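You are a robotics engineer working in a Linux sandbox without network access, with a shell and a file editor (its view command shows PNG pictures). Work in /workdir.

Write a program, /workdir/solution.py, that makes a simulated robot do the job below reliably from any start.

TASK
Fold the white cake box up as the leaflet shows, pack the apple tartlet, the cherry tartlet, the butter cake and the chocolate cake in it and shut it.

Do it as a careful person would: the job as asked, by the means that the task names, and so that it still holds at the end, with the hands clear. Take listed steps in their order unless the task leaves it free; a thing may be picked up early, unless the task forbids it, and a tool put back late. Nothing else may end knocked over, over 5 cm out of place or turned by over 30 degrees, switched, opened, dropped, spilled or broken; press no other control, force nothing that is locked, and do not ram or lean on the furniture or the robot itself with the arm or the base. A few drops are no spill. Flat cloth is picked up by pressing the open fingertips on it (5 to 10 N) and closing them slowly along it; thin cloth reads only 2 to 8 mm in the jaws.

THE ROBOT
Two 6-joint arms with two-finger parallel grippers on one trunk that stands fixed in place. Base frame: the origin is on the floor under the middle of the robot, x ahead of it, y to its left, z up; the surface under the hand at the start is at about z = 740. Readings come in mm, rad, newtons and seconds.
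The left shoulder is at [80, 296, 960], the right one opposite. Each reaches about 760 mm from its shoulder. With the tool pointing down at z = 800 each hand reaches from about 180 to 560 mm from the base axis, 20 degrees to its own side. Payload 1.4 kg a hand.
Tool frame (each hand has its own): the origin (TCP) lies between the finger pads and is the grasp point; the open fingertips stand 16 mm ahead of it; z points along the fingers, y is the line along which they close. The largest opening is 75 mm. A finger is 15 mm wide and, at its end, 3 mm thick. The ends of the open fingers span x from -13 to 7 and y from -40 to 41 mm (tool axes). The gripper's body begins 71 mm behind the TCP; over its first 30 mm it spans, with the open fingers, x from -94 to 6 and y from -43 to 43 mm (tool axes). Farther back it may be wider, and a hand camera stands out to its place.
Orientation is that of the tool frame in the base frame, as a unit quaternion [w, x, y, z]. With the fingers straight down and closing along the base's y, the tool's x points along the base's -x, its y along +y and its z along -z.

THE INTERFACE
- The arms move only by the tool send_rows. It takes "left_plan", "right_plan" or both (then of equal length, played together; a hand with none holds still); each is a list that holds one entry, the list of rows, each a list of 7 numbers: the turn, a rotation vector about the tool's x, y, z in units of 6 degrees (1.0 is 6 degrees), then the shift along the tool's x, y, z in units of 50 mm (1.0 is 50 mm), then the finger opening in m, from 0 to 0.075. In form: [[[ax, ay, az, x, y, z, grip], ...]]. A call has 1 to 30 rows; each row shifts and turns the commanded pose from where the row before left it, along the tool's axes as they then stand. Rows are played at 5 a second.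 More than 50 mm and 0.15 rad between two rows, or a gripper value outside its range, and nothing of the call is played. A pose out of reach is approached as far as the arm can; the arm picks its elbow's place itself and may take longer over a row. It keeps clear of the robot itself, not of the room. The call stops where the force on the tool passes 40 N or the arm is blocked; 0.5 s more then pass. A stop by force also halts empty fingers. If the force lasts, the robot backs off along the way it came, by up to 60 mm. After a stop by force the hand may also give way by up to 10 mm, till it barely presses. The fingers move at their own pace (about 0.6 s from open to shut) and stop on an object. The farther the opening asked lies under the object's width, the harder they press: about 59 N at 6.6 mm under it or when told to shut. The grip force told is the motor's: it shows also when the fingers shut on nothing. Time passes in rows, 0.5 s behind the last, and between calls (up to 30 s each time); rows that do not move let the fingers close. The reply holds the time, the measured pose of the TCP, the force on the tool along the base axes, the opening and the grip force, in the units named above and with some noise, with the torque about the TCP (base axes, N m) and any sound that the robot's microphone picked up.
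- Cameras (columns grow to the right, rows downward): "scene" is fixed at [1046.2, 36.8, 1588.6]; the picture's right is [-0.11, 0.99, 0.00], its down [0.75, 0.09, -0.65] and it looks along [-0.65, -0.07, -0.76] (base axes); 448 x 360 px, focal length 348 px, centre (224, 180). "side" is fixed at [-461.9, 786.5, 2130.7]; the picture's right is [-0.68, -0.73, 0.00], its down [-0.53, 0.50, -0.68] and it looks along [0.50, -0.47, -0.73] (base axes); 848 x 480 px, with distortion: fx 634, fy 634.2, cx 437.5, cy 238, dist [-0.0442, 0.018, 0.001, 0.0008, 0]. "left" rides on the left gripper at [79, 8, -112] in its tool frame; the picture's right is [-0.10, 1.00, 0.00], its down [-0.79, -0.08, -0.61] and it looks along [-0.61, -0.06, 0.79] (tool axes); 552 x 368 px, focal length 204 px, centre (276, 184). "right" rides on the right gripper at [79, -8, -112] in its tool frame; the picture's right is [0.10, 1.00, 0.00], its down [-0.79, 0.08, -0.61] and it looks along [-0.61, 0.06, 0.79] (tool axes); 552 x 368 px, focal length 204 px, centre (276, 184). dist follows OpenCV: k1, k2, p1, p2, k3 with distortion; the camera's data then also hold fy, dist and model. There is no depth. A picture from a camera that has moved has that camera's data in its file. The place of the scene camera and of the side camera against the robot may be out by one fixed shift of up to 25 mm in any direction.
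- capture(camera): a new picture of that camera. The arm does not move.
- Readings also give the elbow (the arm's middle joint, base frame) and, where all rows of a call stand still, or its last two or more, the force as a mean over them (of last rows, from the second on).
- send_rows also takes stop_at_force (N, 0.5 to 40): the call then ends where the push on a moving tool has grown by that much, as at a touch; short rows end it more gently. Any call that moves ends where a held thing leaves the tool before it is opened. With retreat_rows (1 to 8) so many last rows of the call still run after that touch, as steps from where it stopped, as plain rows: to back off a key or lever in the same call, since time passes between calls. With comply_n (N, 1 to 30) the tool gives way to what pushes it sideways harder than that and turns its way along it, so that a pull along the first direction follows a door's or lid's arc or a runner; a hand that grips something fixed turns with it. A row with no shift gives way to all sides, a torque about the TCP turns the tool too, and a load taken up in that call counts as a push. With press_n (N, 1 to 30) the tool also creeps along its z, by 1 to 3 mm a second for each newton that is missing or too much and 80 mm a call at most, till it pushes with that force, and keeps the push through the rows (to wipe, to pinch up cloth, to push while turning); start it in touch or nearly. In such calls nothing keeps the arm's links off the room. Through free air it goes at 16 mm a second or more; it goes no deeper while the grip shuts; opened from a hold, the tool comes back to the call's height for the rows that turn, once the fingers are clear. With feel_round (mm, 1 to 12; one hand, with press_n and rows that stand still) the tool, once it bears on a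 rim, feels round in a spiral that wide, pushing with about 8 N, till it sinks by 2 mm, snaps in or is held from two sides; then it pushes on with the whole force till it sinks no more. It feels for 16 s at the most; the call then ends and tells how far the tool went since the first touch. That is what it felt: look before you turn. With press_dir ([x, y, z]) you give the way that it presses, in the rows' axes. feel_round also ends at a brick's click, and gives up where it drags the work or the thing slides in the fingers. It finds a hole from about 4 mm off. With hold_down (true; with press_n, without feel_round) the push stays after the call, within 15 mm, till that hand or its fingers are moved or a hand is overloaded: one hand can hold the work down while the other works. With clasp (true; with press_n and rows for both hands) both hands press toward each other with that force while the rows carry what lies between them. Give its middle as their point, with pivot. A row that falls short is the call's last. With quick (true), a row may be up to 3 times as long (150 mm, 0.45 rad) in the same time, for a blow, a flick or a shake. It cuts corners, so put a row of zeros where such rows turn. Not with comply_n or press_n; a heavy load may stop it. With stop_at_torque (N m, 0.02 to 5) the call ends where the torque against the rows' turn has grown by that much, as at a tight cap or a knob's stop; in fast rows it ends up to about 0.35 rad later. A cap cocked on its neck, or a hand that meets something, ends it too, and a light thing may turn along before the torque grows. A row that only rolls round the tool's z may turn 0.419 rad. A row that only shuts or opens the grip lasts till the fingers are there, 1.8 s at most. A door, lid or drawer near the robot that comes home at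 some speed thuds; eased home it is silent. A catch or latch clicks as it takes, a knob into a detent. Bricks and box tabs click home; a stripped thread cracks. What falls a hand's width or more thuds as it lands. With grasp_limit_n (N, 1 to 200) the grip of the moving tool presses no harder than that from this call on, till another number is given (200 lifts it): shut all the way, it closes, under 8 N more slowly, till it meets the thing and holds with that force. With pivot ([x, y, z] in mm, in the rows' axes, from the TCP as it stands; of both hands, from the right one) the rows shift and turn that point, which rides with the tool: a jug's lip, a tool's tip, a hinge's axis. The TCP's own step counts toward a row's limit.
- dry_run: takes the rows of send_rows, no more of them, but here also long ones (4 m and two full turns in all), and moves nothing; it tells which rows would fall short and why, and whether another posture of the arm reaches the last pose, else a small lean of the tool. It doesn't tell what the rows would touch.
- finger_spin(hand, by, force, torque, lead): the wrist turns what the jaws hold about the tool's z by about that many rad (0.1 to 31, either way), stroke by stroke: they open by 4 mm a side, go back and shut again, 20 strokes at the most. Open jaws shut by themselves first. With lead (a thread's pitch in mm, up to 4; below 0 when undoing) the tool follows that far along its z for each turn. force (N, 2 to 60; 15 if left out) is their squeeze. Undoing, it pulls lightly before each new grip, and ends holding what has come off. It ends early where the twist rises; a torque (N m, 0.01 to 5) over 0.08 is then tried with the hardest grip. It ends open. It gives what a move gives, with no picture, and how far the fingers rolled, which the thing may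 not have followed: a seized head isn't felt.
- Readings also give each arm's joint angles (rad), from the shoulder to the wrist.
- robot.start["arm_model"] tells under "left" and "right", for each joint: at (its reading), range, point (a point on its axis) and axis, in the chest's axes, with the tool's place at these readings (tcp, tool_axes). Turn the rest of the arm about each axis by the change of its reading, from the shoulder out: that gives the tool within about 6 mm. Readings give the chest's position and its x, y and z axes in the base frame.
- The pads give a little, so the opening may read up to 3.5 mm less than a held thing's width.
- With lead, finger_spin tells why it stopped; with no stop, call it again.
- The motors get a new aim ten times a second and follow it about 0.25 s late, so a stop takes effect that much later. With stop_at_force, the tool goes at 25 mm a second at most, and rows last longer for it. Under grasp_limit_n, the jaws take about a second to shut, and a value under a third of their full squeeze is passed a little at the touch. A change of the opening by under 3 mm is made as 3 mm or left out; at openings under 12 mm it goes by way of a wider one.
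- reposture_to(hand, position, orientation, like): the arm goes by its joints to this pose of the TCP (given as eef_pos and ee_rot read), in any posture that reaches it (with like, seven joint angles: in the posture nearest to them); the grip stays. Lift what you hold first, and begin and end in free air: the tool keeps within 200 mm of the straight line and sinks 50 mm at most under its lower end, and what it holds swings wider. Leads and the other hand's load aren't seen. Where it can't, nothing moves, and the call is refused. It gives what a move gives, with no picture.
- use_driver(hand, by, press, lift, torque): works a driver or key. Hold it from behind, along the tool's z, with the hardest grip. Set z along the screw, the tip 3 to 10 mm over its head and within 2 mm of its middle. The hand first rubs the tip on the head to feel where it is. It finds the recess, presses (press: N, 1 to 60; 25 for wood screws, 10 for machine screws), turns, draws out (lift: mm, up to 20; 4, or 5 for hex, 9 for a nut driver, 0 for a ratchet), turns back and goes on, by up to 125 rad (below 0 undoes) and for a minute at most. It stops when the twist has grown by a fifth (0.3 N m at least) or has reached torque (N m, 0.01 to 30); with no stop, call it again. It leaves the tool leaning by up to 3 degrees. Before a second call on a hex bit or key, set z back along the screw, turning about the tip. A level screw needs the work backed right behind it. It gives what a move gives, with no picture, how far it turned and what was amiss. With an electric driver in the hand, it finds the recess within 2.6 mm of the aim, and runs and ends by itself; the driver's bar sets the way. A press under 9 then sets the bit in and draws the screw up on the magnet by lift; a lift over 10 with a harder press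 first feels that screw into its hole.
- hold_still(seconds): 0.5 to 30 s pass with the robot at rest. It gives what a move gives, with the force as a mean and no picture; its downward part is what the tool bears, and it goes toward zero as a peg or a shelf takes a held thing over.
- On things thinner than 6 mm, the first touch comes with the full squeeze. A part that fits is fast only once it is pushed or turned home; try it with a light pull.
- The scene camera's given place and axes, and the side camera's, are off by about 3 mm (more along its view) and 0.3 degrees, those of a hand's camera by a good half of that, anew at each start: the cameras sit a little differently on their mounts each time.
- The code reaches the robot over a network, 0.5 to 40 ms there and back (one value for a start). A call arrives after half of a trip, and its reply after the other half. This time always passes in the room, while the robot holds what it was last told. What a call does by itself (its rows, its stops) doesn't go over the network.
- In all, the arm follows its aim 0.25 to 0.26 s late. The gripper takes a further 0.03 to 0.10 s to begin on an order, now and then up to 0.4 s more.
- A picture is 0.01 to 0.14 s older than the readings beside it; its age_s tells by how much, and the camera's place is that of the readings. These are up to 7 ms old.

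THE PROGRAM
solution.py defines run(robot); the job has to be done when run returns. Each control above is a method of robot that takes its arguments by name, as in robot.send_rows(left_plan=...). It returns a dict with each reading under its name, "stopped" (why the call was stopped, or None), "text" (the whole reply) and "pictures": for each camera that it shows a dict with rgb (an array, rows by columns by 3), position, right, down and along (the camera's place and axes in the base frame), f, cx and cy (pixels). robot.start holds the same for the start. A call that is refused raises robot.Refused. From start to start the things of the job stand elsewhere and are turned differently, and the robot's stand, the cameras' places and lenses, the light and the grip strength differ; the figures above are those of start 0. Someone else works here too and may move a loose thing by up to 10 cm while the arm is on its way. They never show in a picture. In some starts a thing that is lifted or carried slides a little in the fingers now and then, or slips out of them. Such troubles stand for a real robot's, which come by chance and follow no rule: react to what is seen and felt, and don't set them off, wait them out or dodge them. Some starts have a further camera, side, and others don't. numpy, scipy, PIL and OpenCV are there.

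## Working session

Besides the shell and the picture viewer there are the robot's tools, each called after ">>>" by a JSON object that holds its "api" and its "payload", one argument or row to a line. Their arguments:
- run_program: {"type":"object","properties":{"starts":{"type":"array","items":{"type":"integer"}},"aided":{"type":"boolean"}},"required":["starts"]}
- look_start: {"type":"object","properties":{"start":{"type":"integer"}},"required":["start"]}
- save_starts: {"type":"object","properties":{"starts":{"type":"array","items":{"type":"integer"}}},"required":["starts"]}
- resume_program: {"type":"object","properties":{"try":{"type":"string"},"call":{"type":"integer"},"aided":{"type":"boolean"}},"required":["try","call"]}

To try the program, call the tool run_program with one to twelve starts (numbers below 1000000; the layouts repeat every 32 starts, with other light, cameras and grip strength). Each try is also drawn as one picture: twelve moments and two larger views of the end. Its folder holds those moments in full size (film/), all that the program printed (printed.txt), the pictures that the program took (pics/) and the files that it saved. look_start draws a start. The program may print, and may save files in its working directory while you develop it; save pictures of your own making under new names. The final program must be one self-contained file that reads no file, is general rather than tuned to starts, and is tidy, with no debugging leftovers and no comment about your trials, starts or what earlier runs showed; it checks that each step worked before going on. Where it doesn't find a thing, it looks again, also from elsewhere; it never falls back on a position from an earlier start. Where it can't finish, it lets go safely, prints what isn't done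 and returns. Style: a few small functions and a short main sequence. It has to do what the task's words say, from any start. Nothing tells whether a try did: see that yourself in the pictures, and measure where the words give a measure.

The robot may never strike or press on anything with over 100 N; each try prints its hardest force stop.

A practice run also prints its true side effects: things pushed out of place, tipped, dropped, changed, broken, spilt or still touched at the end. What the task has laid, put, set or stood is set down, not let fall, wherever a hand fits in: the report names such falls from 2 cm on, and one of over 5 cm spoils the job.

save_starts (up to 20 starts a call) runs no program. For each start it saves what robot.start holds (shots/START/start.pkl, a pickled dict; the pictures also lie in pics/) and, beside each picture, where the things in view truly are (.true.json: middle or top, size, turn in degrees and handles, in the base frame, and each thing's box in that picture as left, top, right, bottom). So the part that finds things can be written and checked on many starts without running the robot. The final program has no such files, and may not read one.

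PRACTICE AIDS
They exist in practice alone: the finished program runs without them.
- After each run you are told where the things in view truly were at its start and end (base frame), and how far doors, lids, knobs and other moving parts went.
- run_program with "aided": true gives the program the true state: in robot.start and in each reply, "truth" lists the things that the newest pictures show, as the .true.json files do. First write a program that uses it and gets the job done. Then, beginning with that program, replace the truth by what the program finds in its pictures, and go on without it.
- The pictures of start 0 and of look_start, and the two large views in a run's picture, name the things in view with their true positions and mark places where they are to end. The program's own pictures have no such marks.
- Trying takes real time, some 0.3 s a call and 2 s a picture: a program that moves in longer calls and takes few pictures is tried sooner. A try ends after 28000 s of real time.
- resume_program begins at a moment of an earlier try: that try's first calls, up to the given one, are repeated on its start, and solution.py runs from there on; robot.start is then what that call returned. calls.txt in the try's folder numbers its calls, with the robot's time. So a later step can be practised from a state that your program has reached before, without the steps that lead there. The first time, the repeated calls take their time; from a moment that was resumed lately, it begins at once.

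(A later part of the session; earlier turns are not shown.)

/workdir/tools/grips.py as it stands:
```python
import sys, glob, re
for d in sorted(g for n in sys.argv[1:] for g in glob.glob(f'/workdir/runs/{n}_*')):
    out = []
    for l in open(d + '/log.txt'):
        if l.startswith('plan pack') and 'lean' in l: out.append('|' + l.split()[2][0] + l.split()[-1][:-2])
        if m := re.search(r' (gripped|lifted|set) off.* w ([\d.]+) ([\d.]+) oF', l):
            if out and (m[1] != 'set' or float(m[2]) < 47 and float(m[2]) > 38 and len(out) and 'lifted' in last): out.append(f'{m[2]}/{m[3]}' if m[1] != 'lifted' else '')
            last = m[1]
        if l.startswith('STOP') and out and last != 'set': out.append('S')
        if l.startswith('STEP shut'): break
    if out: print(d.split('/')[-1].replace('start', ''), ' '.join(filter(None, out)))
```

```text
truly, parts that move: white cake box left side turns from 90 (shut) to 0 (open) degrees: 0 at the start, 0 to 141.6 on the way, 89.4 at the end; white cake box left front ear turns from 90 (shut) to 0 (open) degrees: -0 at the start, -14.8 to 153.3 on the way, 89.6 at the end; white cake box left back ear turns from 90 (shut) to 0 (open) degrees: 0 at the start, -14.7 to 156.2 on the way, 89.5 at the end; white cake box front wall turns from 90 (shut) to 0 (open) degrees: -0 at the start, -0.1 to 92.1 on the way, 89.4 at the end; white cake box wall top turns from 90 (shut) to 0 (open) degrees: -0 at the start, -0.2 to 97.5 on the way, 88.9 at the end; white cake box back wall turns from 90 (shut) to 0 (open) degrees: -0 at the start, -4.8 to 90.6 on the way, 87.4 at the end; white cake box inner wall turns from 90 (shut) to 0 (open) degrees: 0 at the start, 0 to 110.7 on the way, 91.6 at the end; white cake box left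 lid wing turns from 90 (shut) to 0 (open) degrees: 0 at the start, 0 to 156.4 on the way, 91.9 at the end

start 1257: the program ran to its end; ended at 1584 s after 721 calls; force stops 0; side effects: none; picture: runs/066_start1257/film.png
truly, at the start (base frame, mm): white cake box middle [408.0, -30.0, 741.0], turned -46.0 degrees; apple tartlet middle [275.0, 255.0, 757.0], turned -10.0 degrees; white cake box inside top [409.0, -29.0, 743.0], turned -46.0 degrees; cherry tartlet middle [290.0, 340.0, 757.0], turned 30.0 degrees; butter cake middle [400.0, -293.0, 757.0], turned -162.0 degrees; chocolate cake middle [324.0, -334.0, 757.0], turned -122.0 degrees; white cake box right front ear middle [412.0, -179.0, 741.0], turned to -0.0 degrees (shut 90.0, open 0.0); white cake box wall top middle [318.0, -116.0, 741.0], turned to -0.0 degrees (shut 90.0, open 0.0); white cake box left side middle [332.0, 49.0, 741.0], turned to 0.0 degrees (shut 90.0, open 0.0); white cake box inner wall middle [299.0, -135.0, 741.0], turned to 0.0 degrees (shut 90.0, open 0.0); white cake box front wall middle [337.0, -98.0, 741.0], turned to -0.0 degrees (shut 90.0, open 0.0); white cake box left back ear middle [403.0, 116.0, 741.0], turned to 0.0 degrees (shut 90.0, open 0.0); white cake box right side middle [484.0, -110.0, 741.0], turned to 0.0 degrees (shut 90.0, open 0.0); cake board middle [362.0, -314.0, 744.0], turned 118.0 degrees; white cake box left front ear middle [260.0, -20.0, 741.0], turned to -0.0 degrees (shut 90.0, open 0.0); white cake box left lid wing middle [479.0, 175.0, 741.0], turned to 0.0 degrees (shut 90.0, open 0.0)
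truly, at the end (base frame, mm): white cake box middle [458.0, 0.0, 743.0], turned -2.0 degrees; apple tartlet middle [421.0, 31.0, 753.0], turned 45.0 degrees; white cake box inside top [458.0, 2.0, 745.0], turned -2.0 degrees; cherry tartlet middle [421.0, -21.0, 754.0], turned 57.0 degrees; butter cake middle [494.0, 31.0, 753.0], turned -118.0 degrees; chocolate cake middle [490.0, -29.0, 755.0], turned -58.0 degrees; tartlet board middle [283.0, 298.0, 744.0], turned -10.0 degrees; cake board middle [362.0, -313.0, 744.0], turned 118.0 degrees; white cake box left back ear middle [364.0, 101.0, 762.0], turned to -13.4 degrees (shut 90.0, open 0.0); white cake box left front ear middle [344.0, -88.0, 764.0], turned to -40.9 degrees (shut 90.0, open 0.0); white cake box wall top middle [455.0, -70.0, 792.0], turned to 90.0 degrees (shut 90.0, open 0.0); white cake box back wall middle [461.0, 76.0, 765.0], turned to 87.4 degrees (shut 90.0, open 0.0); white cake box front wall middle [455.0, -74.0, 768.0], turned to 89.4 degrees (shut 90.0, open 0.0); white cake box inner wall middle [455.0, -67.0, 769.0], turned to 90.6 degrees (shut 90.0, open 0.0); white cake box lid flap middle [455.0, -63.0, 769.0], turned to 84.3 degrees (shut 90.0, open 0.0); white cake box left lid wing middle [377.0, 9.0, 771.0], turned to 91.8 degrees (shut 90.0, open 0.0)
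truly, parts that move: white cake box right front ear turns from 90 (shut) to 0 (open) degrees: -0 at the start, -8.6 to 154.3 on the way, 89.6 at the end; white cake box wall top turns from 90 (shut) to 0 (open) degrees: -0 at the start, -0 to 90 on the way, 90 at the end; white cake box left side turns from 90 (shut) to 0 (open) degrees: 0 at the start, 0 to 146.8 on the way, 76.8 at the end; white cake box inner wall turns from 90 (shut) to 0 (open) degrees: 0 at the start, 0 to 109.8 on the way, 90.6 at the end; white cake box front wall turns from 90 (shut) to 0 (open) degrees: -0 at the start, -4.4 to 90.5 on the way, 89.4 at the end; white cake box left back ear turns from 90 (shut) to 0 (open) degrees: 0 at the start, -28.2 to 0.5 on the way, -13.4 at the end; white cake box right side turns from 90 (shut) to 0 (open) degrees: 0 at the start, 0 to 138.6 on the way, 89.4 at the end; white cake box left front ear turns from 90 (shut) to 0 (open) degrees: -0 at the start, -62.6 to 0.1 on the way, -40.9 at the end

start 1290: the program ran to its end; ended at 1780 s after 841 calls; force stops 0; side effects: chocolate cake broken; picture: runs/066_start1290/film.png
truly, at the start (base frame, mm): white cake box middle [391.0, 61.0, 741.0], turned -112.0 degrees; apple tartlet middle [317.0, 340.0, 757.0], turned -79.0 degrees; white cake box inside top [392.0, 60.0, 743.0], turned -112.0 degrees; cherry tartlet middle [401.0, 357.0, 757.0], turned -39.0 degrees; butter cake middle [327.0, -239.0, 757.0], turned -57.0 degrees; chocolate cake middle [385.0, -303.0, 757.0], turned -17.0 degrees; white cake box right side middle [349.0, -41.0, 741.0], turned to 0.0 degrees (shut 90.0, open 0.0); white cake box right front ear middle [257.0, -3.0, 741.0],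 turned to -0.0 degrees (shut 90.0, open 0.0); white cake box right back ear middle [439.0, -78.0, 741.0], turned to 0.0 degrees (shut 90.0, open 0.0); white cake box left front ear middle [340.0, 201.0, 741.0], turned to -0.0 degrees (shut 90.0, open 0.0); white cake box wall top middle [276.0, 108.0, 741.0], turned to -0.0 degrees (shut 90.0, open 0.0); white cake box inner wall middle [251.0, 118.0, 741.0], turned to 0.0 degrees (shut 90.0, open 0.0); white cake box front wall middle [300.0, 98.0, 741.0], turned to -0.0 degrees (shut 90.0, open 0.0); cake board middle [356.0, -271.0, 744.0], turned -137.0 degrees; white cake box back wall middle [481.0, 24.0, 741.0], turned to -0.0 degrees (shut 90.0, open 0.0); white cake box right lid wing middle [532.0, -105.0, 741.0], turned to 0.0 degrees (shut 90.0, open 0.0)
truly, at the end (base frame, mm): white cake box middle [457.0, 10.0, 741.0], turned 1.0 degrees; apple tartlet middle [423.0, 42.0, 752.0], turned -114.0 degrees; white cake box inside top [457.0, 11.0, 743.0], turned 1.0 degrees; chocolate cake middle [492.0, 40.0, 752.0], turned -44.0 degrees; tartlet board middle [359.0, 348.0, 744.0], turned -79.0 degrees; cake board middle [356.0, -271.0, 744.0], turned -137.0 degrees; white cake box left back ear middle [396.0, 80.0, 765.0], turned to 89.4 degrees (shut 90.0, open 0.0); white cake box left front ear middle [400.0, -62.0, 765.0], turned to 89.6 degrees (shut 90.0, open 0.0); white cake box back wall middle [456.0, 85.0, 765.0], turned to 87.4 degrees (shut 90.0, open 0.0); white cake box wall top middle [457.0, -61.0, 789.0], turned to 90.0 degrees (shut 90.0, open 0.0); white cake box front wall middle [457.0, -65.0, 765.0], turned to 89.4 degrees (shut 90.0, open 0.0); white cake box inner wall middle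 [457.0, -58.0, 765.0], turned to 90.0 degrees (shut 90.0, open 0.0); white cake box lid flap middle [457.0, -53.0, 767.0], turned to 85.1 degrees (shut 90.0, open 0.0); leaflet middle [697.0, -362.0, 873.0], turned -100.0 degrees; white cake box left lid wing middle [375.0, 13.0, 769.0], turned to 93.2 degrees (shut 90.0, open 0.0); white cake box left side middle [370.0, 9.0, 765.0], turned to 89.4 degrees (shut 90.0, open 0.0)
truly, parts that move: white cake box right side turns from 90 (shut) to 0 (open) degrees: 0 at the start, 0 to 146.1 on the way, 89.5 at the end; white cake box right front ear turns from 90 (shut) to 0 (open) degrees: -0 at the start, -27.8 to 155.1 on the way, 89.6 at the end; white cake box right back ear turns from 90 (shut) to 0 (open) degrees: 0 at the start, -27.8 to 150.4 on the way, 89.4 at the end; white cake box left front ear turns from 90 (shut) to 0 (open) degrees: -0 at the start, -11.6 to 154.6 on the way, 89.6 at the end; white cake box wall top turns from 90 (shut) to 0 (open) degrees: -0 at the start, -0.1 to 97.5 on the way, 90 at the end; white cake box inner wall turns from 90 (shut) to 0 (open) degrees: 0 at the start, 0 to 108.5 on the way, 90 at the end; white cake box front wall turns from 90 (shut) to 0 (open) degrees: -0 at the start, -1 to 90.8 on the way, 89.4 at the end; white cake box back wall turns from 90 (shut) to 0 (open) degrees: -0 at the start, -9.7 to 90.6 on the way, 87.4 at the end

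start 1323: the program ran to its end; ended at 2211 s after 1101 calls; force stops 0; side effects: none; picture: runs/066_start1323/film.png
truly, at the start (base frame, mm): white cake box middle [449.0, 70.0, 741.0], turned -97.0 degrees; apple tartlet middle [460.0, 279.0, 757.0], turned -61.0 degrees; white cake box inside top [451.0, 69.0, 743.0], turned -97.0 degrees; cherry tartlet middle [536.0, 320.0, 757.0], turned -21.0 degrees; butter cake middle [456.0, -280.0, 757.0], turned 106.0 degrees; chocolate cake middle [418.0, -203.0, 757.0], turned 146.0 degrees; white cake box left front ear middle [362.0, 190.0, 741.0], turned to -0.0 degrees (shut 90.0, open 0.0); white cake box left side middle [462.0, 179.0, 741.0], turned to 0.0 degrees (shut 90.0, open 0.0); tartlet board middle [498.0, 300.0, 744.0], turned -61.0 degrees; white cake box wall top middle [325.0, 84.0, 741.0], turned to -0.0 degrees (shut 90.0, open 0.0); white cake box front wall middle [352.0, 81.0, 741.0], turned to -0.0 degrees (shut 90.0, open 0.0); white cake box inner wall middle [299.0, 87.0, 741.0], turned to 0.0 degrees (shut 90.0, open 0.0); white cake box left back ear middle [558.0, 168.0, 741.0], turned to 0.0 degrees (shut 90.0, open 0.0); white cake box back wall middle [546.0, 58.0, 741.0], turned to -0.0 degrees (shut 90.0, open 0.0); cake board middle [437.0, -242.0, 744.0], turned 26.0 degrees; white cake box right front ear middle [337.0, -28.0, 741.0], turned to -0.0 degrees (shut 90.0, open 0.0)
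truly, at the end (base frame, mm): white cake box middle [474.0, -55.0, 741.0], turned 4.0 degrees; apple tartlet middle [430.0, -28.0, 752.0], turned -86.0 degrees; white cake box inside top [474.0, -53.0, 743.0], turned 4.0 degrees; cherry tartlet middle [510.0, -85.0, 752.0], turned 64.0 degrees; butter cake middle [436.0, -89.0, 752.0], turned -107.0 degrees; chocolate cake middle [509.0, -23.0, 752.0], turned -162.0 degrees; cake board middle [437.0, -242.0, 744.0], turned 26.0 degrees; tartlet board middle [498.0, 300.0, 744.0], turned -61.0 degrees; white cake box left front ear middle [422.0, -130.0, 765.0], turned to 89.6 degrees (shut 90.0, open 0.0); white cake box wall top middle [479.0, -126.0, 789.0], turned to 89.1 degrees (shut 90.0, open 0.0); white cake box lid flap middle [478.0, -116.0, 807.0], turned to 88.8 degrees (shut 90.0, open 0.0); white cake box front wall middle [479.0, -129.0, 765.0], turned to 89.4 degrees (shut 90.0, open 0.0); white cake box inner wall middle [478.0, -122.0, 765.0], turned to 90.0 degrees (shut 90.0, open 0.0); white cake box left lid wing middle [392.0, -57.0, 791.0], turned to 89.2 degrees (shut 90.0, open 0.0); white cake box left side middle [388.0, -61.0, 765.0], turned to 90.5 degrees (shut 90.0, open 0.0); white cake box right front ear middle [536.0, -122.0, 765.0], turned to 89.6 degrees (shut 90.0, open 0.0)
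truly, parts that move: white cake box left front ear turns from 90 (shut) to 0 (open) degrees: -0 at the start, -20.8 to 155 on the way, 89.6 at the end; white cake box left side turns from 90 (shut) to 0 (open) degrees: 0 at the start, 0 to 143.6 on the way, 90.5 at the end; white cake box wall top turns from 90 (shut) to 0 (open) degrees: -0 at the start, -0.2 to 97.5 on the way, 89.1 at the end; white cake box front wall turns from 90 (shut) to 0 (open) degrees: -0 at the start, -1.5 to 90.6 on the way, 89.4 at the end; white cake box inner wall turns from 90 (shut) to 0 (open) degrees: 0 at the start, 0 to 110.2 on the way, 90 at the end; white cake box left back ear turns from 90 (shut) to 0 (open) degrees: 0 at the start, -20.8 to 155.4 on the way, 89.3 at the end; white cake box back wall turns from 90 (shut) to 0 (open) degrees: -0 at the start, -10.3 to 90.6 on the way, 85.7 at the end; white cake box right front ear turns from 90 (shut) to 0 (open) degrees: -0 at the start, -27.9 to 149.8 on the way, 89.6 at the end
Not done: shut lid

start 1356: the program ran to its end; ended at 1386 s after 649 calls; force stops 0; side effects: butter cake broken; picture: runs/066_start1356/film.png
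truly, at the start (base frame, mm): white cake box middle [447.0, -102.0, 741.0], turned -57.0 degrees; apple tartlet middle [442.0, 166.0, 757.0], turned 64.0 degrees; white cake box inside top [449.0, -101.0, 743.0], turned -57.0 degrees; cherry tartlet middle [365.0, 204.0, 757.0], turned 104.0 degrees; butter cake middle [332.0, -412.0, 757.0], turned -16.0 degrees; chocolate cake middle [418.0, -421.0, 757.0], turned 24.0 degrees; white cake box right front ear middle [423.0, -248.0, 741.0], turned to -0.0 degrees (shut 90.0, open 0.0); white cake box inner wall middle [321.0, -184.0, 741.0], turned to 0.0 degrees (shut 90.0, open 0.0); white cake box left front ear middle [304.0, -64.0, 741.0], turned to -0.0 degrees (shut 90.0, open 0.0); cake board middle [375.0, -416.0, 744.0], turned -96.0 degrees; white cake box left side middle [387.0, -9.0, 741.0], turned to 0.0 degrees (shut 90.0, open 0.0); white cake box wall top middle [343.0, -169.0, 741.0], turned to -0.0 degrees (shut 90.0, open 0.0); white cake box front wall middle [365.0, -155.0, 741.0], turned to -0.0 degrees (shut 90.0, open 0.0); tartlet board middle [403.0, 185.0, 744.0], turned 64.0 degrees; white cake box left back ear middle [469.0, 44.0, 741.0], turned to 0.0 degrees (shut 90.0, open 0.0); white cake box right side middle [507.0, -194.0, 741.0], turned to 0.0 degrees (shut 90.0, open 0.0)
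truly, at the end (base frame, mm): white cake box middle [398.0, -10.0, 741.0], turned -171.0 degrees; white cake box inside top [398.0, -12.0, 743.0], turned -171.0 degrees; butter cake middle [367.0, -47.0, 752.0], turned 141.0 degrees; chocolate cake middle [427.0, 26.0, 752.0], turned 144.0 degrees; cake board middle [375.0, -416.0, 744.0], turned -96.0 degrees; tartlet board middle [404.0, 185.0, 744.0], turned 64.0 degrees; white cake box right back ear middle [350.0, -90.0, 765.0], turned to 89.4 degrees (shut 90.0, open 0.0); white cake box wall top middle [387.0, 60.0, 788.0], turned to 91.0 degrees (shut 90.0, open 0.0); white cake box front wall middle [386.0, 63.0, 765.0], turned to 89.4 degrees (shut 90.0, open 0.0); white cake box inner wall middle [387.0, 57.0, 765.0], turned to 89.0 degrees (shut 90.0, open 0.0); white cake box back wall middle [410.0, -84.0, 765.0], turned to 87.4 degrees (shut 90.0, open 0.0); white cake box lid flap middle [388.0, 52.0, 766.0], turned to 84.9 degrees (shut 90.0, open 0.0); white cake box left front ear middle [444.0, 69.0, 765.0], turned to 89.6 degrees (shut 90.0, open 0.0); white cake box right lid wing middle [320.0, -27.0, 769.0], turned to 97.0 degrees (shut 90.0, open 0.0); white cake box right side middle [313.0, -24.0, 765.0], turned to 90.1 degrees (shut 90.0, open 0.0); white cake box left back ear middle [469.0, -71.0, 765.0], turned to 89.4 degrees (shut 90.0, open 0.0)
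truly, parts that move: white cake box right front ear turns from 90 (shut) to 0 (open) degrees: -0 at the start, -27.9 to 153.8 on the way, 89.6 at the end; white cake box inner wall turns from 90 (shut) to 0 (open) degrees: 0 at the start, 0 to 108.6 on the way, 89 at the end; white cake box left front ear turns from 90 (shut) to 0 (open) degrees: -0 at the start, -23 to 150.3 on the way, 89.6 at the end; white cake box left side turns from 90 (shut) to 0 (open) degrees: 0 at the start, 0 to 144.4 on the way, 89.4 at the end; white cake box wall top turns from 90 (shut) to 0 (open) degrees: -0 at the start, -0.2 to 97.1 on the way, 91 at the end; white cake box front wall turns from 90 (shut) to 0 (open) degrees: -0 at the start, -0.7 to 90.6 on the way, 89.4 at the end; white cake box left back ear turns from 90 (shut) to 0 (open) degrees: 0 at the start, -22.9 to 155.5 on the way, 89.4 at the end; white cake box right side turns from 90 (shut) to 0 (open) degrees: 0 at the start, 0 to 146.7 on the way, 90.1 at the end

start 1389: the program ran to its end; ended at 1426 s after 664 calls; force stops 0; side effects: none; picture: runs/066_start1389/film.png
truly, at the start (base frame, mm): white cake box middle [464.0, 5.0, 741.0], turned -60.0 degrees; apple tartlet middle [501.0, 350.0, 757.0], turned 68.0 degrees; white cake box inside top [465.0, 6.0, 743.0], turned -60.0 degrees; cherry tartlet middle [421.0, 383.0, 757.0], turned 108.0 degrees; butter cake middle [532.0, -303.0, 757.0], turned 75.0 degrees; chocolate cake middle [540.0, -217.0, 757.0], turned 115.0 degrees; white cake box left front ear middle [322.0, 51.0, 741.0], turned to -0.0 degrees (shut 90.0, open 0.0); white cake box left side middle [409.0, 101.0, 741.0], turned to 0.0 degrees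 (shut 90.0, open 0.0); white cake box left back ear middle [493.0, 149.0, 741.0], turned to 0.0 degrees (shut 90.0, open 0.0); white cake box front wall middle [379.0, -44.0, 741.0], turned to -0.0 degrees (shut 90.0, open 0.0); white cake box wall top middle [356.0, -57.0, 741.0], turned to -0.0 degrees (shut 90.0, open 0.0); white cake box inner wall middle [333.0, -70.0, 741.0], turned to 0.0 degrees (shut 90.0, open 0.0); cake board middle [536.0, -260.0, 744.0], turned -5.0 degrees; tartlet board middle [461.0, 367.0, 744.0], turned 68.0 degrees; white cake box back wall middle [548.0, 54.0, 741.0], turned to -0.0 degrees (shut 90.0, open 0.0); white cake box left lid wing middle [581.0, 188.0, 741.0], turned to 0.0 degrees (shut 90.0, open 0.0)
truly, at the end (base frame, mm): white cake box middle [464.0, 3.0, 741.0], turned 0.0 degrees; apple tartlet middle [425.0, 31.0, 752.0], turned 20.0 degrees; white cake box inside top [464.0, 4.0, 743.0], turned 0.0 degrees; cherry tartlet middle [494.0, -25.0, 752.0], turned 167.0 degrees; tartlet board middle [461.0, 367.0, 744.0], turned 68.0 degrees; cake board middle [536.0, -260.0, 744.0], turned -5.0 degrees; white cake box left back ear middle [404.0, 74.0, 765.0], turned to 89.5 degrees (shut 90.0, open 0.0); white cake box left front ear middle [406.0, -68.0, 765.0], turned to 89.6 degrees (shut 90.0, open 0.0); white cake box wall top middle [464.0, -68.0, 789.0], turned to 88.8 degrees (shut 90.0, open 0.0); white cake box back wall middle [464.0, 78.0, 765.0], turned to 87.4 degrees (shut 90.0, open 0.0); white cake box front wall middle [464.0, -72.0, 765.0], turned to 89.4 degrees (shut 90.0, open 0.0); white cake box inner wall middle [464.0, -65.0, 766.0], turned to 90.3 degrees (shut 90.0, open 0.0);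 white cake box lid flap middle [464.0, -60.0, 767.0], turned to 85.9 degrees (shut 90.0, open 0.0); white cake box left lid wing middle [383.0, 7.0, 769.0], turned to 91.8 degrees (shut 90.0, open 0.0); white cake box left side middle [377.0, 3.0, 765.0], turned to 89.4 degrees (shut 90.0, open 0.0); white cake box right back ear middle [524.0, 73.0, 765.0], turned to 89.5 degrees (shut 90.0, open 0.0)
truly, parts that move: white cake box left front ear turns from 90 (shut) to 0 (open) degrees: -0 at the start, -16.7 to 156.5 on the way, 89.6 at the end; white cake box left side turns from 90 (shut) to 0 (open) degrees: 0 at the start, 0 to 142.1 on the way, 89.4 at the end; white cake box left back ear turns from 90 (shut) to 0 (open) degrees: 0 at the start, -16.7 to 155.5 on the way, 89.5 at the end; white cake box front wall turns from 90 (shut) to 0 (open) degrees: -0 at the start, -0 to 91.8 on the way, 89.4 at the end; white cake box wall top turns from 90 (shut) to 0 (open) degrees: -0 at the start, -0.2 to 96.3 on the way, 88.8 at the end; white cake box inner wall turns from 90 (shut) to 0 (open) degrees: 0 at the start, 0 to 109.3 on the way, 90.3 at the end; white cake box back wall turns from 90 (shut) to 0 (open) degrees: -0 at the start, -5.5 to 90.6 on the way, 87.4 at the end; white cake box left lid wing turns from 90 (shut) to 0 (open) degrees: 0 at the start, 0 to 158.4 on the way, 91.8 at the end

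start 1411: the program ran to its end; ended at 828 s after 324 calls; force stops 0; side effects: none; picture: runs/066_start1411/film.png
truly, at the start (base frame, mm): white cake box middle [408.0, -87.0, 741.0], turned -67.0 degrees; apple tartlet middle [370.0, 294.0, 757.0], turned 154.0 degrees; white cake box inside top [409.0, -86.0, 743.0], turned -67.0 degrees; cherry tartlet middle [333.0, 216.0, 757.0], turned -166.0 degrees; butter cake middle [507.0, -286.0, 757.0], turned -68.0 degrees; chocolate cake middle [554.0, -359.0, 757.0], turned -28.0 degrees; white cake box right front ear middle [358.0, -227.0, 741.0], turned to -0.0 degrees (shut 90.0, open 0.0); white cake box left side middle [365.0, 15.0, 741.0], turned to 0.0 degrees (shut 90.0, open 0.0); white cake box right side middle [450.0, -189.0, 741.0], turned to 0.0 degrees (shut 90.0, open 0.0); white cake box front wall middle [318.0, -125.0, 741.0], turned to -0.0 degrees (shut 90.0, open 0.0); white cake box wall top middle [293.0, -135.0, 741.0], turned to -0.0 degrees (shut 90.0, open 0.0); white cake box left front ear middle [273.0, -24.0, 741.0], turned to -0.0 degrees (shut 90.0, open 0.0); white cake box inner wall middle [268.0, -145.0, 741.0], turned to 0.0 degrees (shut 90.0, open 0.0); white cake box left back ear middle [455.0, 52.0, 741.0], turned to 0.0 degrees (shut 90.0, open 0.0); tartlet board middle [352.0, 255.0, 744.0], turned 154.0 degrees; white cake box right back ear middle [540.0, -151.0, 741.0], turned to 0.0 degrees (shut 90.0, open 0.0)
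truly, at the end (base frame, mm): white cake box middle [392.0, -81.0, 742.0], turned -69.0 degrees; apple tartlet middle [370.0, 294.0, 757.0], turned 154.0 degrees; white cake box inside top [394.0, -80.0, 743.0], turned -69.0 degrees; cherry tartlet middle [333.0, 216.0, 757.0], turned -166.0 degrees; butter cake middle [507.0, -286.0, 757.0], turned -68.0 degrees; chocolate cake middle [554.0, -359.0, 757.0], turned -28.0 degrees; tartlet board middle [352.0, 255.0, 744.0], turned 154.0 degrees; white cake box right front ear middle [341.0, -211.0, 765.0], turned to -34.9 degrees (shut 90.0, open 0.0); white cake box inner wall middle [251.0, -136.0, 742.0], turned to -0.0 degrees (shut 90.0, open 0.0); white cake box right side middle [423.0, -161.0, 765.0], turned to 91.5 degrees (shut 90.0, open 0.0); cake board middle [531.0, -323.0, 744.0], turned -148.0 degrees; white cake box wall top middle [276.0, -126.0, 742.0], turned to -0.0 degrees (shut 90.0, open 0.0); white cake box front wall middle [301.0, -116.0, 742.0], turned to 0.0 degrees (shut 90.0, open 0.0); white cake box right back ear middle [515.0, -142.0, 765.0], turned to -34.9 degrees (shut 90.0, open 0.0); white cake box left front ear middle [265.0, -29.0, 764.0], turned to -11.2 degrees (shut 90.0, open 0.0); white cake box left back ear middle [448.0, 42.0, 764.0], turned to -11.5 degrees (shut 90.0, open 0.0)
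truly, parts that move: white cake box right front ear turns from 90 (shut) to 0 (open) degrees: -0 at the start, -68.6 to -0 on the way, -34.9 at the end; white cake box left side turns from 90 (shut) to 0 (open) degrees: 0 at the start, -0.1 to 145.5 on the way, 83.8 at the end; white cake box right side turns from 90 (shut) to 0 (open) degrees: 0 at the start, 0 to 157.8 on the way, 91.5 at the end; white cake box front wall turns from 90 (shut) to 0 (open) degrees: -0 at the start, -0 to 3.7 on the way, 0 at the end; white cake box wall top turns from 90 (shut) to 0 (open) degrees: -0 at the start, -0 to -0 on the way, -0 at the end; white cake box left front ear turns from 90 (shut) to 0 (open) degrees: -0 at the start, -26 to 0.1 on the way, -11.2 at the end; white cake box inner wall turns from 90 (shut) to 0 (open) degrees: 0 at the start, 0 to 0 on the way, -0 at the end; white cake box left back ear turns from 90 (shut) to 0 (open) degrees: 0 at the start, -26 to 0.1 on the way, -11.5 at the end
Not done: tuck right front ear
Not done: tuck right back ear
Not done: tuck left front ear
Not done: tuck left back ear
Not done: tip forward front
Not done: close front tabs
Not done: pry right wing
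Not done: pry left wing
Not done: bend right wing
Not done: bend left wing
Not done: fold flap flap
Not done: pack cakes
Not done: shut lid

start 1447: the program ran to its end; ended at 1490 s after 692 calls; force stops 0; side effects: none; picture: runs/066_start1447/film.png
truly, at the start (base frame, mm): white cake box middle [457.0, -94.0, 741.0], turned -99.0 degrees; apple tartlet middle [342.0, 184.0, 757.0], turned -53.0 degrees; white cake box inside top [458.0, -94.0, 743.0], turned -99.0 degrees; cherry tartlet middle [410.0, 236.0, 757.0], turned -13.0 degrees; butter cake middle [451.0, -289.0, 757.0], turned -174.0 degrees; chocolate cake middle [368.0, -312.0, 757.0], turned -134.0 degrees; white cake box right front ear middle [340.0, -186.0, 741.0], turned to -0.0 degrees (shut 90.0, open 0.0); white cake box right side middle [439.0, -202.0, 741.0], turned to 0.0 degrees (shut 90.0, open 0.0); white cake box front wall middle [360.0, -78.0, 741.0], turned to -0.0 degrees (shut 90.0, open 0.0); white cake box wall top middle [334.0, -73.0, 741.0], turned to -0.0 degrees (shut 90.0, open 0.0); white cake box inner wall middle [307.0, -69.0, 741.0], turned to 0.0 degrees (shut 90.0, open 0.0); cake board middle [410.0, -300.0, 744.0], turned 106.0 degrees; white cake box left front ear middle [376.0, 31.0, 741.0], turned to -0.0 degrees (shut 90.0, open 0.0); white cake box right back ear middle [534.0, -218.0, 741.0], turned to 0.0 degrees (shut 90.0, open 0.0); white cake box back wall middle [553.0, -110.0, 741.0], turned to -0.0 degrees (shut 90.0, open 0.0); white cake box left side middle [475.0, 15.0, 741.0], turned to 0.0 degrees (shut 90.0, open 0.0)
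truly, at the end (base frame, mm): white cake box middle [454.0, 1.0, 741.0], turned -1.0 degrees; apple tartlet middle [416.0, -23.0, 752.0], turned 97.0 degrees; white cake box inside top [454.0, 3.0, 743.0], turned -1.0 degrees; cherry tartlet middle [489.0, 30.0, 752.0], turned 72.0 degrees; butter cake middle [421.0, 27.0, 752.0], turned -60.0 degrees; chocolate cake middle [489.0, -28.0, 752.0], turned -41.0 degrees; cake board middle [410.0, -300.0, 744.0], turned 106.0 degrees; tartlet board middle [376.0, 210.0, 744.0], turned -53.0 degrees; white cake box left back ear middle [395.0, 73.0, 765.0], turned to 89.4 degrees (shut 90.0, open 0.0); white cake box left front ear middle [396.0, -69.0, 765.0], turned to 89.6 degrees (shut 90.0, open 0.0); white cake box back wall middle [456.0, 76.0, 765.0], turned to 87.4 degrees (shut 90.0, open 0.0); white cake box wall top middle [453.0, -70.0, 789.0], turned to 89.9 degrees (shut 90.0, open 0.0); white cake box front wall middle [453.0, -73.0, 765.0], turned to 89.4 degrees (shut 90.0, open 0.0); white cake box inner wall middle [453.0, -67.0, 765.0], turned to 90.6 degrees (shut 90.0, open 0.0); white cake box lid flap middle [453.0, -62.0, 767.0], turned to 84.6 degrees (shut 90.0, open 0.0); white cake box left lid wing middle [372.0, 7.0, 769.0], turned to 88.5 degrees (shut 90.0, open 0.0)
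truly, parts that move: white cake box right front ear turns from 90 (shut) to 0 (open) degrees: -0 at the start, -52.1 to 150.5 on the way, 89.6 at the end; white cake box right side turns from 90 (shut) to 0 (open) degrees: 0 at the start, 0 to 153.7 on the way, 91.6 at the end; white cake box front wall turns from 90 (shut) to 0 (open) degrees: -0 at the start, -0.8 to 90.8 on the way, 89.4 at the end; white cake box wall top turns from 90 (shut) to 0 (open) degrees: -0 at the start, -0 to 98 on the way, 89.9 at the end; white cake box inner wall turns from 90 (shut) to 0 (open) degrees: 0 at the start, 0 to 108.6 on the way, 90.6 at the end; white cake box left front ear turns from 90 (shut) to 0 (open) degrees: -0 at the start, -35.9 to 155.4 on the way, 89.6 at the end; white cake box right back ear turns from 90 (shut) to 0 (open) degrees: 0 at the start, -55.8 to 151.2 on the way, 89.5 at the end; white cake box back wall turns from 90 (shut) to 0 (open) degrees: -0 at the start, -2 to 90.6 on the way, 87.4 at the end

start 1493: the program ran to its end; ended at 1379 s after 643 calls; force stops 0; side effects: none; picture: runs/066_start1493/film.png
truly, at the start (base frame, mm): white cake box middle [520.0, 147.0, 741.0], turned 79.0 degrees; apple tartlet middle [630.0, 418.0, 757.0], turned 76.0 degrees; white cake box inside top [518.0, 147.0, 743.0], turned 79.0 degrees; cherry tartlet middle [547.0, 439.0, 757.0], turned 116.0 degrees; butter cake middle [438.0, -338.0, 757.0], turned 60.0 degrees; chocolate cake middle [468.0, -258.0, 757.0], turned 100.0 degrees; white cake box lid middle [333.0, 184.0, 741.0], turned to 0.0 degrees (shut 90.0, open 0.0); white cake box right lid wing middle [350.0, 282.0, 741.0], turned to 0.0 degrees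 (shut 90.0, open 0.0); white cake box lid flap middle [247.0, 201.0, 741.0], turned to -0.0 degrees (shut 90.0, open 0.0); white cake box back wall middle [424.0, 166.0, 741.0], turned to -0.0 degrees (shut 90.0, open 0.0); white cake box left lid wing middle [311.0, 87.0, 741.0], turned to 0.0 degrees (shut 90.0, open 0.0); white cake box right back ear middle [446.0, 274.0, 741.0], turned to 0.0 degrees (shut 90.0, open 0.0); cake board middle [453.0, -298.0, 744.0], turned -20.0 degrees; white cake box left back ear middle [403.0, 58.0, 741.0], turned to 0.0 degrees (shut 90.0, open 0.0); white cake box right side middle [541.0, 255.0, 741.0], turned to 0.0 degrees (shut 90.0, open 0.0); white cake box left side middle [498.0, 39.0, 741.0], turned to 0.0 degrees (shut 90.0, open 0.0)
truly, at the end (base frame, mm): white cake box middle [452.0, 0.0, 741.0], turned 1.0 degrees; apple tartlet middle [487.0, -24.0, 752.0], turned 150.0 degrees; white cake box inside top [452.0, 2.0, 743.0], turned 1.0 degrees; cherry tartlet middle [412.0, 30.0, 752.0], turned 150.0 degrees; butter cake middle [418.0, -29.0, 752.0], turned 136.0 degrees; chocolate cake middle [485.0, 30.0, 752.0], turned -156.0 degrees; cake board middle [453.0, -298.0, 744.0], turned -20.0 degrees; tartlet board middle [588.0, 429.0, 744.0], turned 76.0 degrees; white cake box left front ear middle [396.0, -72.0, 765.0], turned to 89.6 degrees (shut 90.0, open 0.0); white cake box left back ear middle [390.0, 70.0, 765.0], turned to 89.4 degrees (shut 90.0, open 0.0); white cake box wall top middle [453.0, -71.0, 789.0], turned to 89.9 degrees (shut 90.0, open 0.0); white cake box front wall middle [453.0, -74.0, 765.0], turned to 89.4 degrees (shut 90.0, open 0.0); white cake box back wall middle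 [450.0, 75.0, 765.0], turned to 87.6 degrees (shut 90.0, open 0.0); white cake box inner wall middle [453.0, -67.0, 765.0], turned to 89.7 degrees (shut 90.0, open 0.0); white cake box lid flap middle [453.0, -63.0, 767.0], turned to 85.8 degrees (shut 90.0, open 0.0); white cake box right front ear middle [511.0, -69.0, 765.0], turned to 89.6 degrees (shut 90.0, open 0.0)
truly, parts that move: white cake box lid turns from 90 (shut) to 0 (open) degrees: 0 at the start, -0.7 to 93.4 on the way, 93.4 at the end; white cake box right lid wing turns from 90 (shut) to 0 (open) degrees: 0 at the start, 0 to 164.6 on the way, 97.4 at the end; white cake box lid flap turns from 90 (shut) to 0 (open) degrees: -0 at the start, -2.6 to 118.8 on the way, 85.8 at the end; white cake box back wall turns from 90 (shut) to 0 (open) degrees: -0 at the start, -5 to 90.6 on the way, 87.6 at the end; white cake box left lid wing turns from 90 (shut) to 0 (open) degrees: 0 at the start, 0 to 165.5 on the way, 97.9 at the end; white cake box right back ear turns from 90 (shut) to 0 (open) degrees: 0 at the start, -11.5 to 150.3 on the way, 89.4 at the end; white cake box left back ear turns from 90 (shut) to 0 (open) degrees: 0 at the start, -13.2 to 155.7 on the way, 89.4 at the end; white cake box right side turns from 90 (shut) to 0 (open) degrees: 0 at the start, 0 to 140 on the way, 90 at the end

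start 1522: the program ran to its end; ended at 1362 s after 641 calls; force stops 0; side effects: none; picture: runs/066_start1522/film.png
truly, at the start (base frame, mm): white cake box middle [338.0, 122.0, 741.0], turned -99.0 degrees; apple tartlet middle [317.0, 435.0, 757.0], turned -167.0 degrees; white cake box inside top [340.0, 122.0, 743.0], turned -99.0 degrees; cherry tartlet middle [337.0, 352.0, 757.0], turned -127.0 degrees; butter cake middle [373.0, -150.0, 757.0], turned -115.0 degrees; chocolate cake middle [351.0, -233.0, 757.0], turned -75.0 degrees; white cake box right side middle [320.0, 13.0, 741.0], turned to 0.0 degrees (shut 90.0, open 0.0); white cake box left side middle [356.0, 231.0, 741.0], turned to 0.0 degrees (shut 90.0, open 0.0); tartlet board middle [327.0, 394.0, 744.0], turned -167.0 degrees; white cake box right front ear middle [222.0, 30.0, 741.0], turned to -0.0 degrees (shut 90.0, open 0.0); white cake box left front ear middle [258.0, 247.0, 741.0], turned to -0.0 degrees (shut 90.0, open 0.0); white cake box left back ear middle [452.0, 214.0, 741.0], turned to 0.0 degrees (shut 90.0, open 0.0); white cake box right back ear middle [416.0, -2.0, 741.0], turned to 0.0 degrees (shut 90.0, open 0.0); cake board middle [362.0, -191.0, 744.0], turned 165.0 degrees; white cake box front wall middle [242.0, 138.0, 741.0], turned to -0.0 degrees (shut 90.0, open 0.0); white cake box wall top middle [215.0, 143.0, 741.0], turned to -0.0 degrees (shut 90.0, open 0.0)
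truly, at the end (base frame, mm): white cake box middle [410.0, 12.0, 741.0], turned 0.0 degrees; apple tartlet middle [371.0, 48.0, 752.0], turned 108.0 degrees; cherry tartlet middle [369.0, -15.0, 752.0], turned -52.0 degrees; butter cake middle [442.0, 47.0, 752.0], turned 5.0 degrees; chocolate cake middle [444.0, -21.0, 752.0], turned -11.0 degrees; tartlet board middle [327.0, 394.0, 744.0], turned -167.0 degrees; cake board middle [362.0, -191.0, 744.0], turned 165.0 degrees; white cake box left back ear middle [349.0, 82.0, 765.0], turned to 89.4 degrees (shut 90.0, open 0.0); white cake box left front ear middle [353.0, -60.0, 765.0], turned to 89.6 degrees (shut 90.0, open 0.0); white cake box wall top middle [410.0, -59.0, 789.0], turned to 90.1 degrees (shut 90.0, open 0.0); white cake box back wall middle [410.0, 87.0, 765.0], turned to 87.4 degrees (shut 90.0, open 0.0); white cake box front wall middle [410.0, -63.0, 765.0], turned to 89.5 degrees (shut 90.0, open 0.0); white cake box inner wall middle [410.0, -56.0, 765.0], turned to 90.5 degrees (shut 90.0, open 0.0); white cake box lid flap middle [410.0, -52.0, 767.0], turned to 84.4 degrees (shut 90.0, open 0.0); white cake box right front ear middle [467.0, -59.0, 765.0], turned to 89.6 degrees (shut 90.0, open 0.0); white cake box left lid wing middle [328.0, 16.0, 769.0], turned to 88.5 degrees (shut 90.0, open 0.0)
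truly, parts that move: white cake box right side turns from 90 (shut) to 0 (open) degrees: 0 at the start, 0 to 142.9 on the way, 90.6 at the end; white cake box left side turns from 90 (shut) to 0 (open) degrees: 0 at the start, 0 to 140.7 on the way, 89.4 at the end; white cake box right front ear turns from 90 (shut) to 0 (open) degrees: -0 at the start, -18.9 to 151.1 on the way, 89.6 at the end; white cake box left front ear turns from 90 (shut) to 0 (open) degrees: -0 at the start, -13 to 154.6 on the way, 89.6 at the end; white cake box left back ear turns from 90 (shut) to 0 (open) degrees: 0 at the start, -12.9 to 151.4 on the way, 89.4 at the end; white cake box right back ear turns from 90 (shut) to 0 (open) degrees: 0 at the start, -18.9 to 155.5 on the way, 89.4 at the end; white cake box front wall turns from 90 (shut) to 0 (open) degrees: -0 at the start, -1 to 91.1 on the way, 89.5 at the end; white cake box wall top turns from 90 (shut) to 0 (open) degrees: -0 at the start, -0.1 to 96.9 on the way, 90.1 at the end
```

```bash
cd /workdir; python3 tools/grips.py 066
```

```text
066_1153 |l0 45.2/1.7 43.4/2.2 S 41.0/3.9 41.0/3.8 |l10 45.0/2.7 45.2/3.0 |r20 44.6/2.1 44.3/4.5 44.3/4.3 |r42 44.8/3.5 44.8/3.9
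066_1190 |l0 45.2/3.4 45.2/4.2 |l0 43.3/5.5 43.3/5.6 |r20 42.9/5.5 42.9/4.7 |r20 43.3/5.1 43.3/5.2
066_1224 |l0 44.8/4.4 44.8/3.9 |l0 44.8/5.2 44.8/5.3 |r28 44.3/2.0 43.5/2.1 S 41.3/3.8 41.3/4.3 |r10 44.8/0.0 43.2/2.4 S 39.4/6.3 41.0/0.0 |r20 42.7/1.9 S 43.5/0.3 S 41.6/2.4 41.6/2.3
066_1257 |l0 45.2/4.4 45.2/4.0 |l10 45.2/4.4 45.2/4.1 |r10 44.8/3.6 44.8/3.6 |r10 44.1/5.0 44.1/4.8
066_1290 |l0 43.7/5.7 43.5/5.3 |l10 44.5/4.7 S |l35 44.5/5.0 S |l20 S 43.5/5.6 43.5/5.4 |r28 44.3/4.5 44.3/4.2 |r35 44.3/2.1 S 43.3/13.5 S |r20 S 44.5/1.9 S 43.5/2.5 S 41.6/17.0 41.2/0.0 |r10 44.9/0.1 42.0/1.3 S 41.6/1.7 41.6/1.9
066_1323 |l0 45.2/4.5 45.6/4.1 |l10 45.6/4.5 45.6/4.5 |r10 44.8/2.7 44.8/2.7 |r10 44.1/3.6 44.1/3.1
066_1356 |l20 45.2/4.5 45.2/3.8 |l0 44.9/3.7 44.9/3.1 |r10 44.5/1.9 S 42.5/0.1 S 41.7/3.0 41.7/2.9 |r20 44.1/5.0 44.1/4.6
066_1389 |l20 44.6/5.4 44.6/5.4 |l10 44.3/0.1 S 42.8/5.3 42.8/4.7 |r10 43.2/4.1 43.2/4.5 |r28 44.6/0.8 43.2/1.9 S 39.2/6.0 41.8/3.0
066_1447 |l0 44.5/4.6 44.5/4.8 |l20 44.2/5.1 44.2/4.4 |r10 43.7/4.3 43.7/3.9 |r20 44.2/3.4 44.2/4.0
066_1493 |l28 44.6/4.7 44.6/4.9 |l0 44.6/2.8 44.6/2.3 |r10 44.5/2.1 S 42.5/3.2 42.5/3.3 |r20 43.9/3.8 43.9/3.6
066_1522 |l0 45.3/3.9 45.3/3.7 |l10 45.4/3.7 45.4/4.6 |l20 45.0/3.6 45.0/3.6 |r28 44.5/1.5 S 41.6/4.4 41.6/4.0
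```

```bash
cd /workdir; for s in 1153 1224 1290 1356; do echo == $s; sed -n '/STEP pack/,/STEP shut/p' runs/066_start$s/log.txt | grep -E "plan pack .* lean|felt top|round|gripped|lifted|STOP|TROUBLE|cake off" | sed -E 's/ oF .*//; s/ off (\[[^]]*\]) \[[^]]*\]/ \1/' | cut -c1-130 | grep -B5 -A4 -E "STOP" | head -44; done
```

```text
== 1153
plan pack left [365. 258. 766.] [-35.  31.  21.] lean 0.0
  cake off [-1.5 -6.   0. ]
  cake off [0.  1.5 0. ]
  felt top -1.7
 479 round [ 0.3 -3.7  1.3] F [-0.4  0.2 -0.1] w 74.9 0.1
STOP stopped in row 5 (left hand): the held thing left the tool; the commanded pose is now the measured one
 482 gripped [-2.2 -2.1 -0.2] F [-1.1 -0.9  0.3] w 45.2 1.7
 484 gripped [-1.6 -1.8  0.1] F [-0.3  0.2  0.3] w 43.4 2.2
STOP stopped in row 4 (left hand): the held thing left the tool; the commanded pose is now the measured one
 487 gripped [-1. -1.  0.] F [-0.5 -0.4 -0.9] w 41.0 3.9
 489 lifted [-1.2 -1.  -0.6] F [ 0.9  0.2 -0.5] w 41.0 3.5
plan pack left [360. 340. 766.] [-35. -28.  21.] lean 10.0
  cake off [-3.   1.5  0. ]
--
plan pack right [ 530. -293.  766.] [35. 31. 21.] lean 20.0
  cake off [0.  1.5 0. ]
  cake off [3. 0. 0.]
  felt top -3.7
 523 round [2.9 6.3 4.4] F [ 0.3 -0.3 -0.5] w 75.1 0.1
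STOP stopped in row 5 (right hand): the held thing left the tool; the commanded pose is now the measured one
 526 gripped [1.6 2.  2.9] F [1.7 1.  1.6] w 44.6 2.1
 528 gripped [1.2 0.7 2.4] F [0.8 2.1 2.1] w 44.3 4.5
 530 lifted [-2.4 -3.5 -2.8] F [-1.2 -1.1 -1.6] w 44.1 4.0
plan pack right [ 532. -376.  766.] [ 35. -28.  21.] lean 42.0
== 1224
plan pack left [334. 368. 766.] [-35.  31.  21.] lean 0.0
  cake off [0.  1.5 0. ]
  cake off [1.5 3.  0. ]
  felt top -3.5
 505 round [ 1.8  3.5 -0. ] F [-1.  -0.5  0.3] w 74.5 0.1
STOP stopped in row 5 (left hand): the held thing left the tool; the commanded pose is now the measured one
 508 gripped [0.6 0.1 0.3] F [0.8 1.4 1.5] w 44.8 4.4
 510 lifted [-0.7 -2.  -0.6] F [ 0.5  0.5 -1. ] w 44.8 3.6
plan pack left [259. 332. 766.] [ 35. -28.  21.] lean 0.0
  cake off [ 0.  -1.5  0. ]
--
plan pack right [ 552. -255.  766.] [35. 31. 21.] lean 28.0
  cake off [-1.5  0.   0. ]
  cake off [4.5 0.  0. ]
  felt top -4.2
 543 round [-0.5  2.1  1. ] F [-0.8 -0.6  0.2] w 75.1 0.1
STOP stopped in row 5 (right hand): the held thing left the tool; the commanded pose is now the measured one
 546 gripped [-0.3  0.6  0. ] F [1.  2.2 0.6] w 44.3 2.0
 548 gripped [-1.3 -1.2 -1.6] F [0.8 1.2 0. ] w 43.5 2.1
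STOP stopped in row 5 (right hand): the held thing left the tool; the commanded pose is now the measured one
 551 gripped [-1.4 -0.7 -1.1] F [-0.5 -0.2 -0.6] w 41.3 3.8
 553 lifted [-2.6 -2.2 -3.7] F [ 0.   0.4 -0.3] w 41.3 3.9
plan pack right [ 470. -270.  766.] [-35. -28.  21.] lean 10.0
  cake off [-1.5  0.   0. ]
  cake off [4.5 0.  0. ]
  felt top -3.7
 566 round [2.3 1.  3.5] F [-1.  -0.8  0.8] w 75.1 0.1
STOP stopped in row 5 (right hand): the held thing left the tool; the commanded pose is now the measured one
 569 gripped [ 0.1 -0.6  1.8] F [-0.2 -0.3  0.4] w 44.8 0.0
 571 gripped [-0.1 -0.9  1.3] F [-0.1 -1.6  1.6] w 43.2 2.4
STOP stopped in row 5 (right hand): the held thing left the tool; the commanded pose is now the measured one
 574 gripped [ 0.8 -0.2  1.1] F [-0.1 -0.6  1.7] w 39.4 6.3
 576 lifted [-1.  -2.1 -1.9] F [-0.7 -1.3 -0.3] w 41.0 0.1
TROUBLE only 3
plan pack right [ 467. -270.  766.] [-35. -28.  21.] lean 20.0
  cake off [-1.5  3.   0. ]
  cake off [ 4.5 -1.5  0. ]
  felt top -3.6
 614 round [0.6 2.1 3.3] F [-0.9 -0.4  0.6] w 75.1 0.1
 616 gripped [-0.6  1.8  1.1] F [-0.6 -1.1  0.4] w 42.7 1.9
STOP stopped in row 5 (right hand): the held thing left the tool; the commanded pose is now the measured one
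 619 gripped [-0.5  0.6  0.9] F [-0.9 -0.   1.2] w 43.5 0.3
STOP stopped in row 5 (right hand): the held thing left the tool; the commanded pose is now the measured one
 622 gripped [-0.8  0.4  0.8] F [-1.5 -1.3  0.3] w 41.6 2.4
== 1290
plan pack left [321. 337. 766.] [-35.  31.  21.] lean 0.0
  cake off [0.  1.5 0. ]
  cake off [1.5 1.5 0. ]
  felt top -4.0
 500 round [-1.  -4.  -1.8] F [-0.5  0.4  0. ] w 75.0 0.1
STOP stopped in row 5 (left hand): the held thing left the tool; the commanded pose is now the measured one
 503 gripped [-1.5 -1.2 -0.3] F [ 0.6  0.6 -2. ] w 43.7 5.7
 505 lifted [-1.4 -0.9  0.6] F [ 0.3 -0.9 -0.6] w 43.7 5.7
plan pack left [407. 356. 766.] [-35. -28.  21.] lean 10.0
  cake off [-1.5 -3.   0. ]
  cake off [1.5 0.  0. ]
  felt top -2.8
 520 round [-0.6 -1.5  0.6] F [ 0.4 -0.2  0.5] w 74.5 0.1
 522 gripped [ 0.1 -2.   0.6] F [-0.7  0.4  1.2] w 44.5 4.7
STOP stopped in row 1 (left hand): the held thing left the tool; the commanded pose is now the measured one
TROUBLE an arm was stopped
plan pack left [404. 353. 766.] [ 35. -28.  21.] lean 35.0
  cake off [-3.  -1.5  0. ]
  cake off [7.5 1.5 0. ]
  felt top -4.4
 558 round [ 2.3  1.2 -2.7] F [-0.  -1.1  0.2] w 74.5 0.0
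 560 gripped [ 1.9  1.7 -2.6] F [ 0.3 -1.   2.5] w 44.5 5.0
STOP stopped in row 1 (left hand): the held thing left the tool; the commanded pose is now the measured one
TROUBLE an arm was stopped
plan pack left [397. 351. 766.] [ 35. -28.  21.] lean 20.0
  cake off [ 3.  -1.5  0. ]
  cake off [3. 3. 0.]
  felt top -3.5
 592 round [1.5 1.1 2. ] F [ 0.1 -0.7  0.9] w 74.5 0.0
STOP stopped in row 5 (left hand): the held thing left the tool; the commanded pose is now the measured one
 595 gripped [ 0.5  0.9 -0.2] F [ 0.1 -0.3 -0.3] w 43.5 5.6
 597 lifted [ 0.5 -0.9 -3. ] F [-0.3 -1.  -1.6] w 43.5 5.7
plan pack right [ 315. -245.  766.] [-35. -28.  21.] lean 28.0
  cake off [1.5 7.5 0. ]
  cake off [ 1.5 -3.   0. ]
  felt top -2.3
 614 round [-1.2 -3.5 -1.7] F [-0.2 -1.5  0. ] w 74.8 0.0
STOP stopped in row 5 (right hand): the held thing left the tool; the commanded pose is now the measured one
 617 gripped [-1.  -2.5 -1.4] F [-0.7  1.3 -1.1] w 44.3 4.5
 619 lifted [ 1.2 -1.3 -2.2] F [-0.2 -0.1 -1.4] w 44.3 4.0
plan pack right [ 372. -307.  766.] [35. 31. 21.] lean 35.0
  cake off [-1.5 -6.   0. ]
  cake off [4.5 3.  0. ]
  felt top -3.2
== 1356
plan pack right [ 337. -406.  766.] [35. 31. 21.] lean 10.0
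  cake off [-4.5  0.   0. ]
  cake off [3. 0. 0.]
  felt top -3.1
 527 round [-5.6  3.8  3.4] F [1.  0.4 0.1] w 74.9 0.1
STOP stopped in row 5 (right hand): the held thing left the tool; the commanded pose is now the measured one
 530 gripped [-0.3  0.8  1. ] F [-0.8  1.   1.9] w 44.5 1.9
STOP stopped in row 4 (right hand): the held thing left the tool; the commanded pose is now the measured one
 533 gripped [0.7 0.  0.8] F [ 0.6 -0.4  0. ] w 42.5 0.1
STOP stopped in row 5 (right hand): the held thing left the tool; the commanded pose is now the measured one
 536 gripped [-0.1  0.7  0.7] F [-0.8 -0.1  1.4] w 41.7 3.0
 538 lifted [ 1.9 -1.  -0.6] F [-0.5  0.3 -0.9] w 41.7 2.4
plan pack right [ 421. -415.  766.] [-35. -28.  21.] lean 20.0
  cake off [-1.5 -1.5  0. ]
  cake off [3. 0. 0.]
  felt top -3.0
 553 round [0.  0.8 1.9] F [-0.2 -0.7  1.4] w 74.5 0.0
STOP stopped in row 5 (right hand): the held thing left the tool; the commanded pose is now the measured one
 556 gripped [ 0.2 -0.5 -0. ] F [-0.3  1.1  0.4] w 44.1 5.0
 558 lifted [ 2.5 -1.7 -2.6] F [-1.3 -0.1 -1.6] w 44.1 4.9
```

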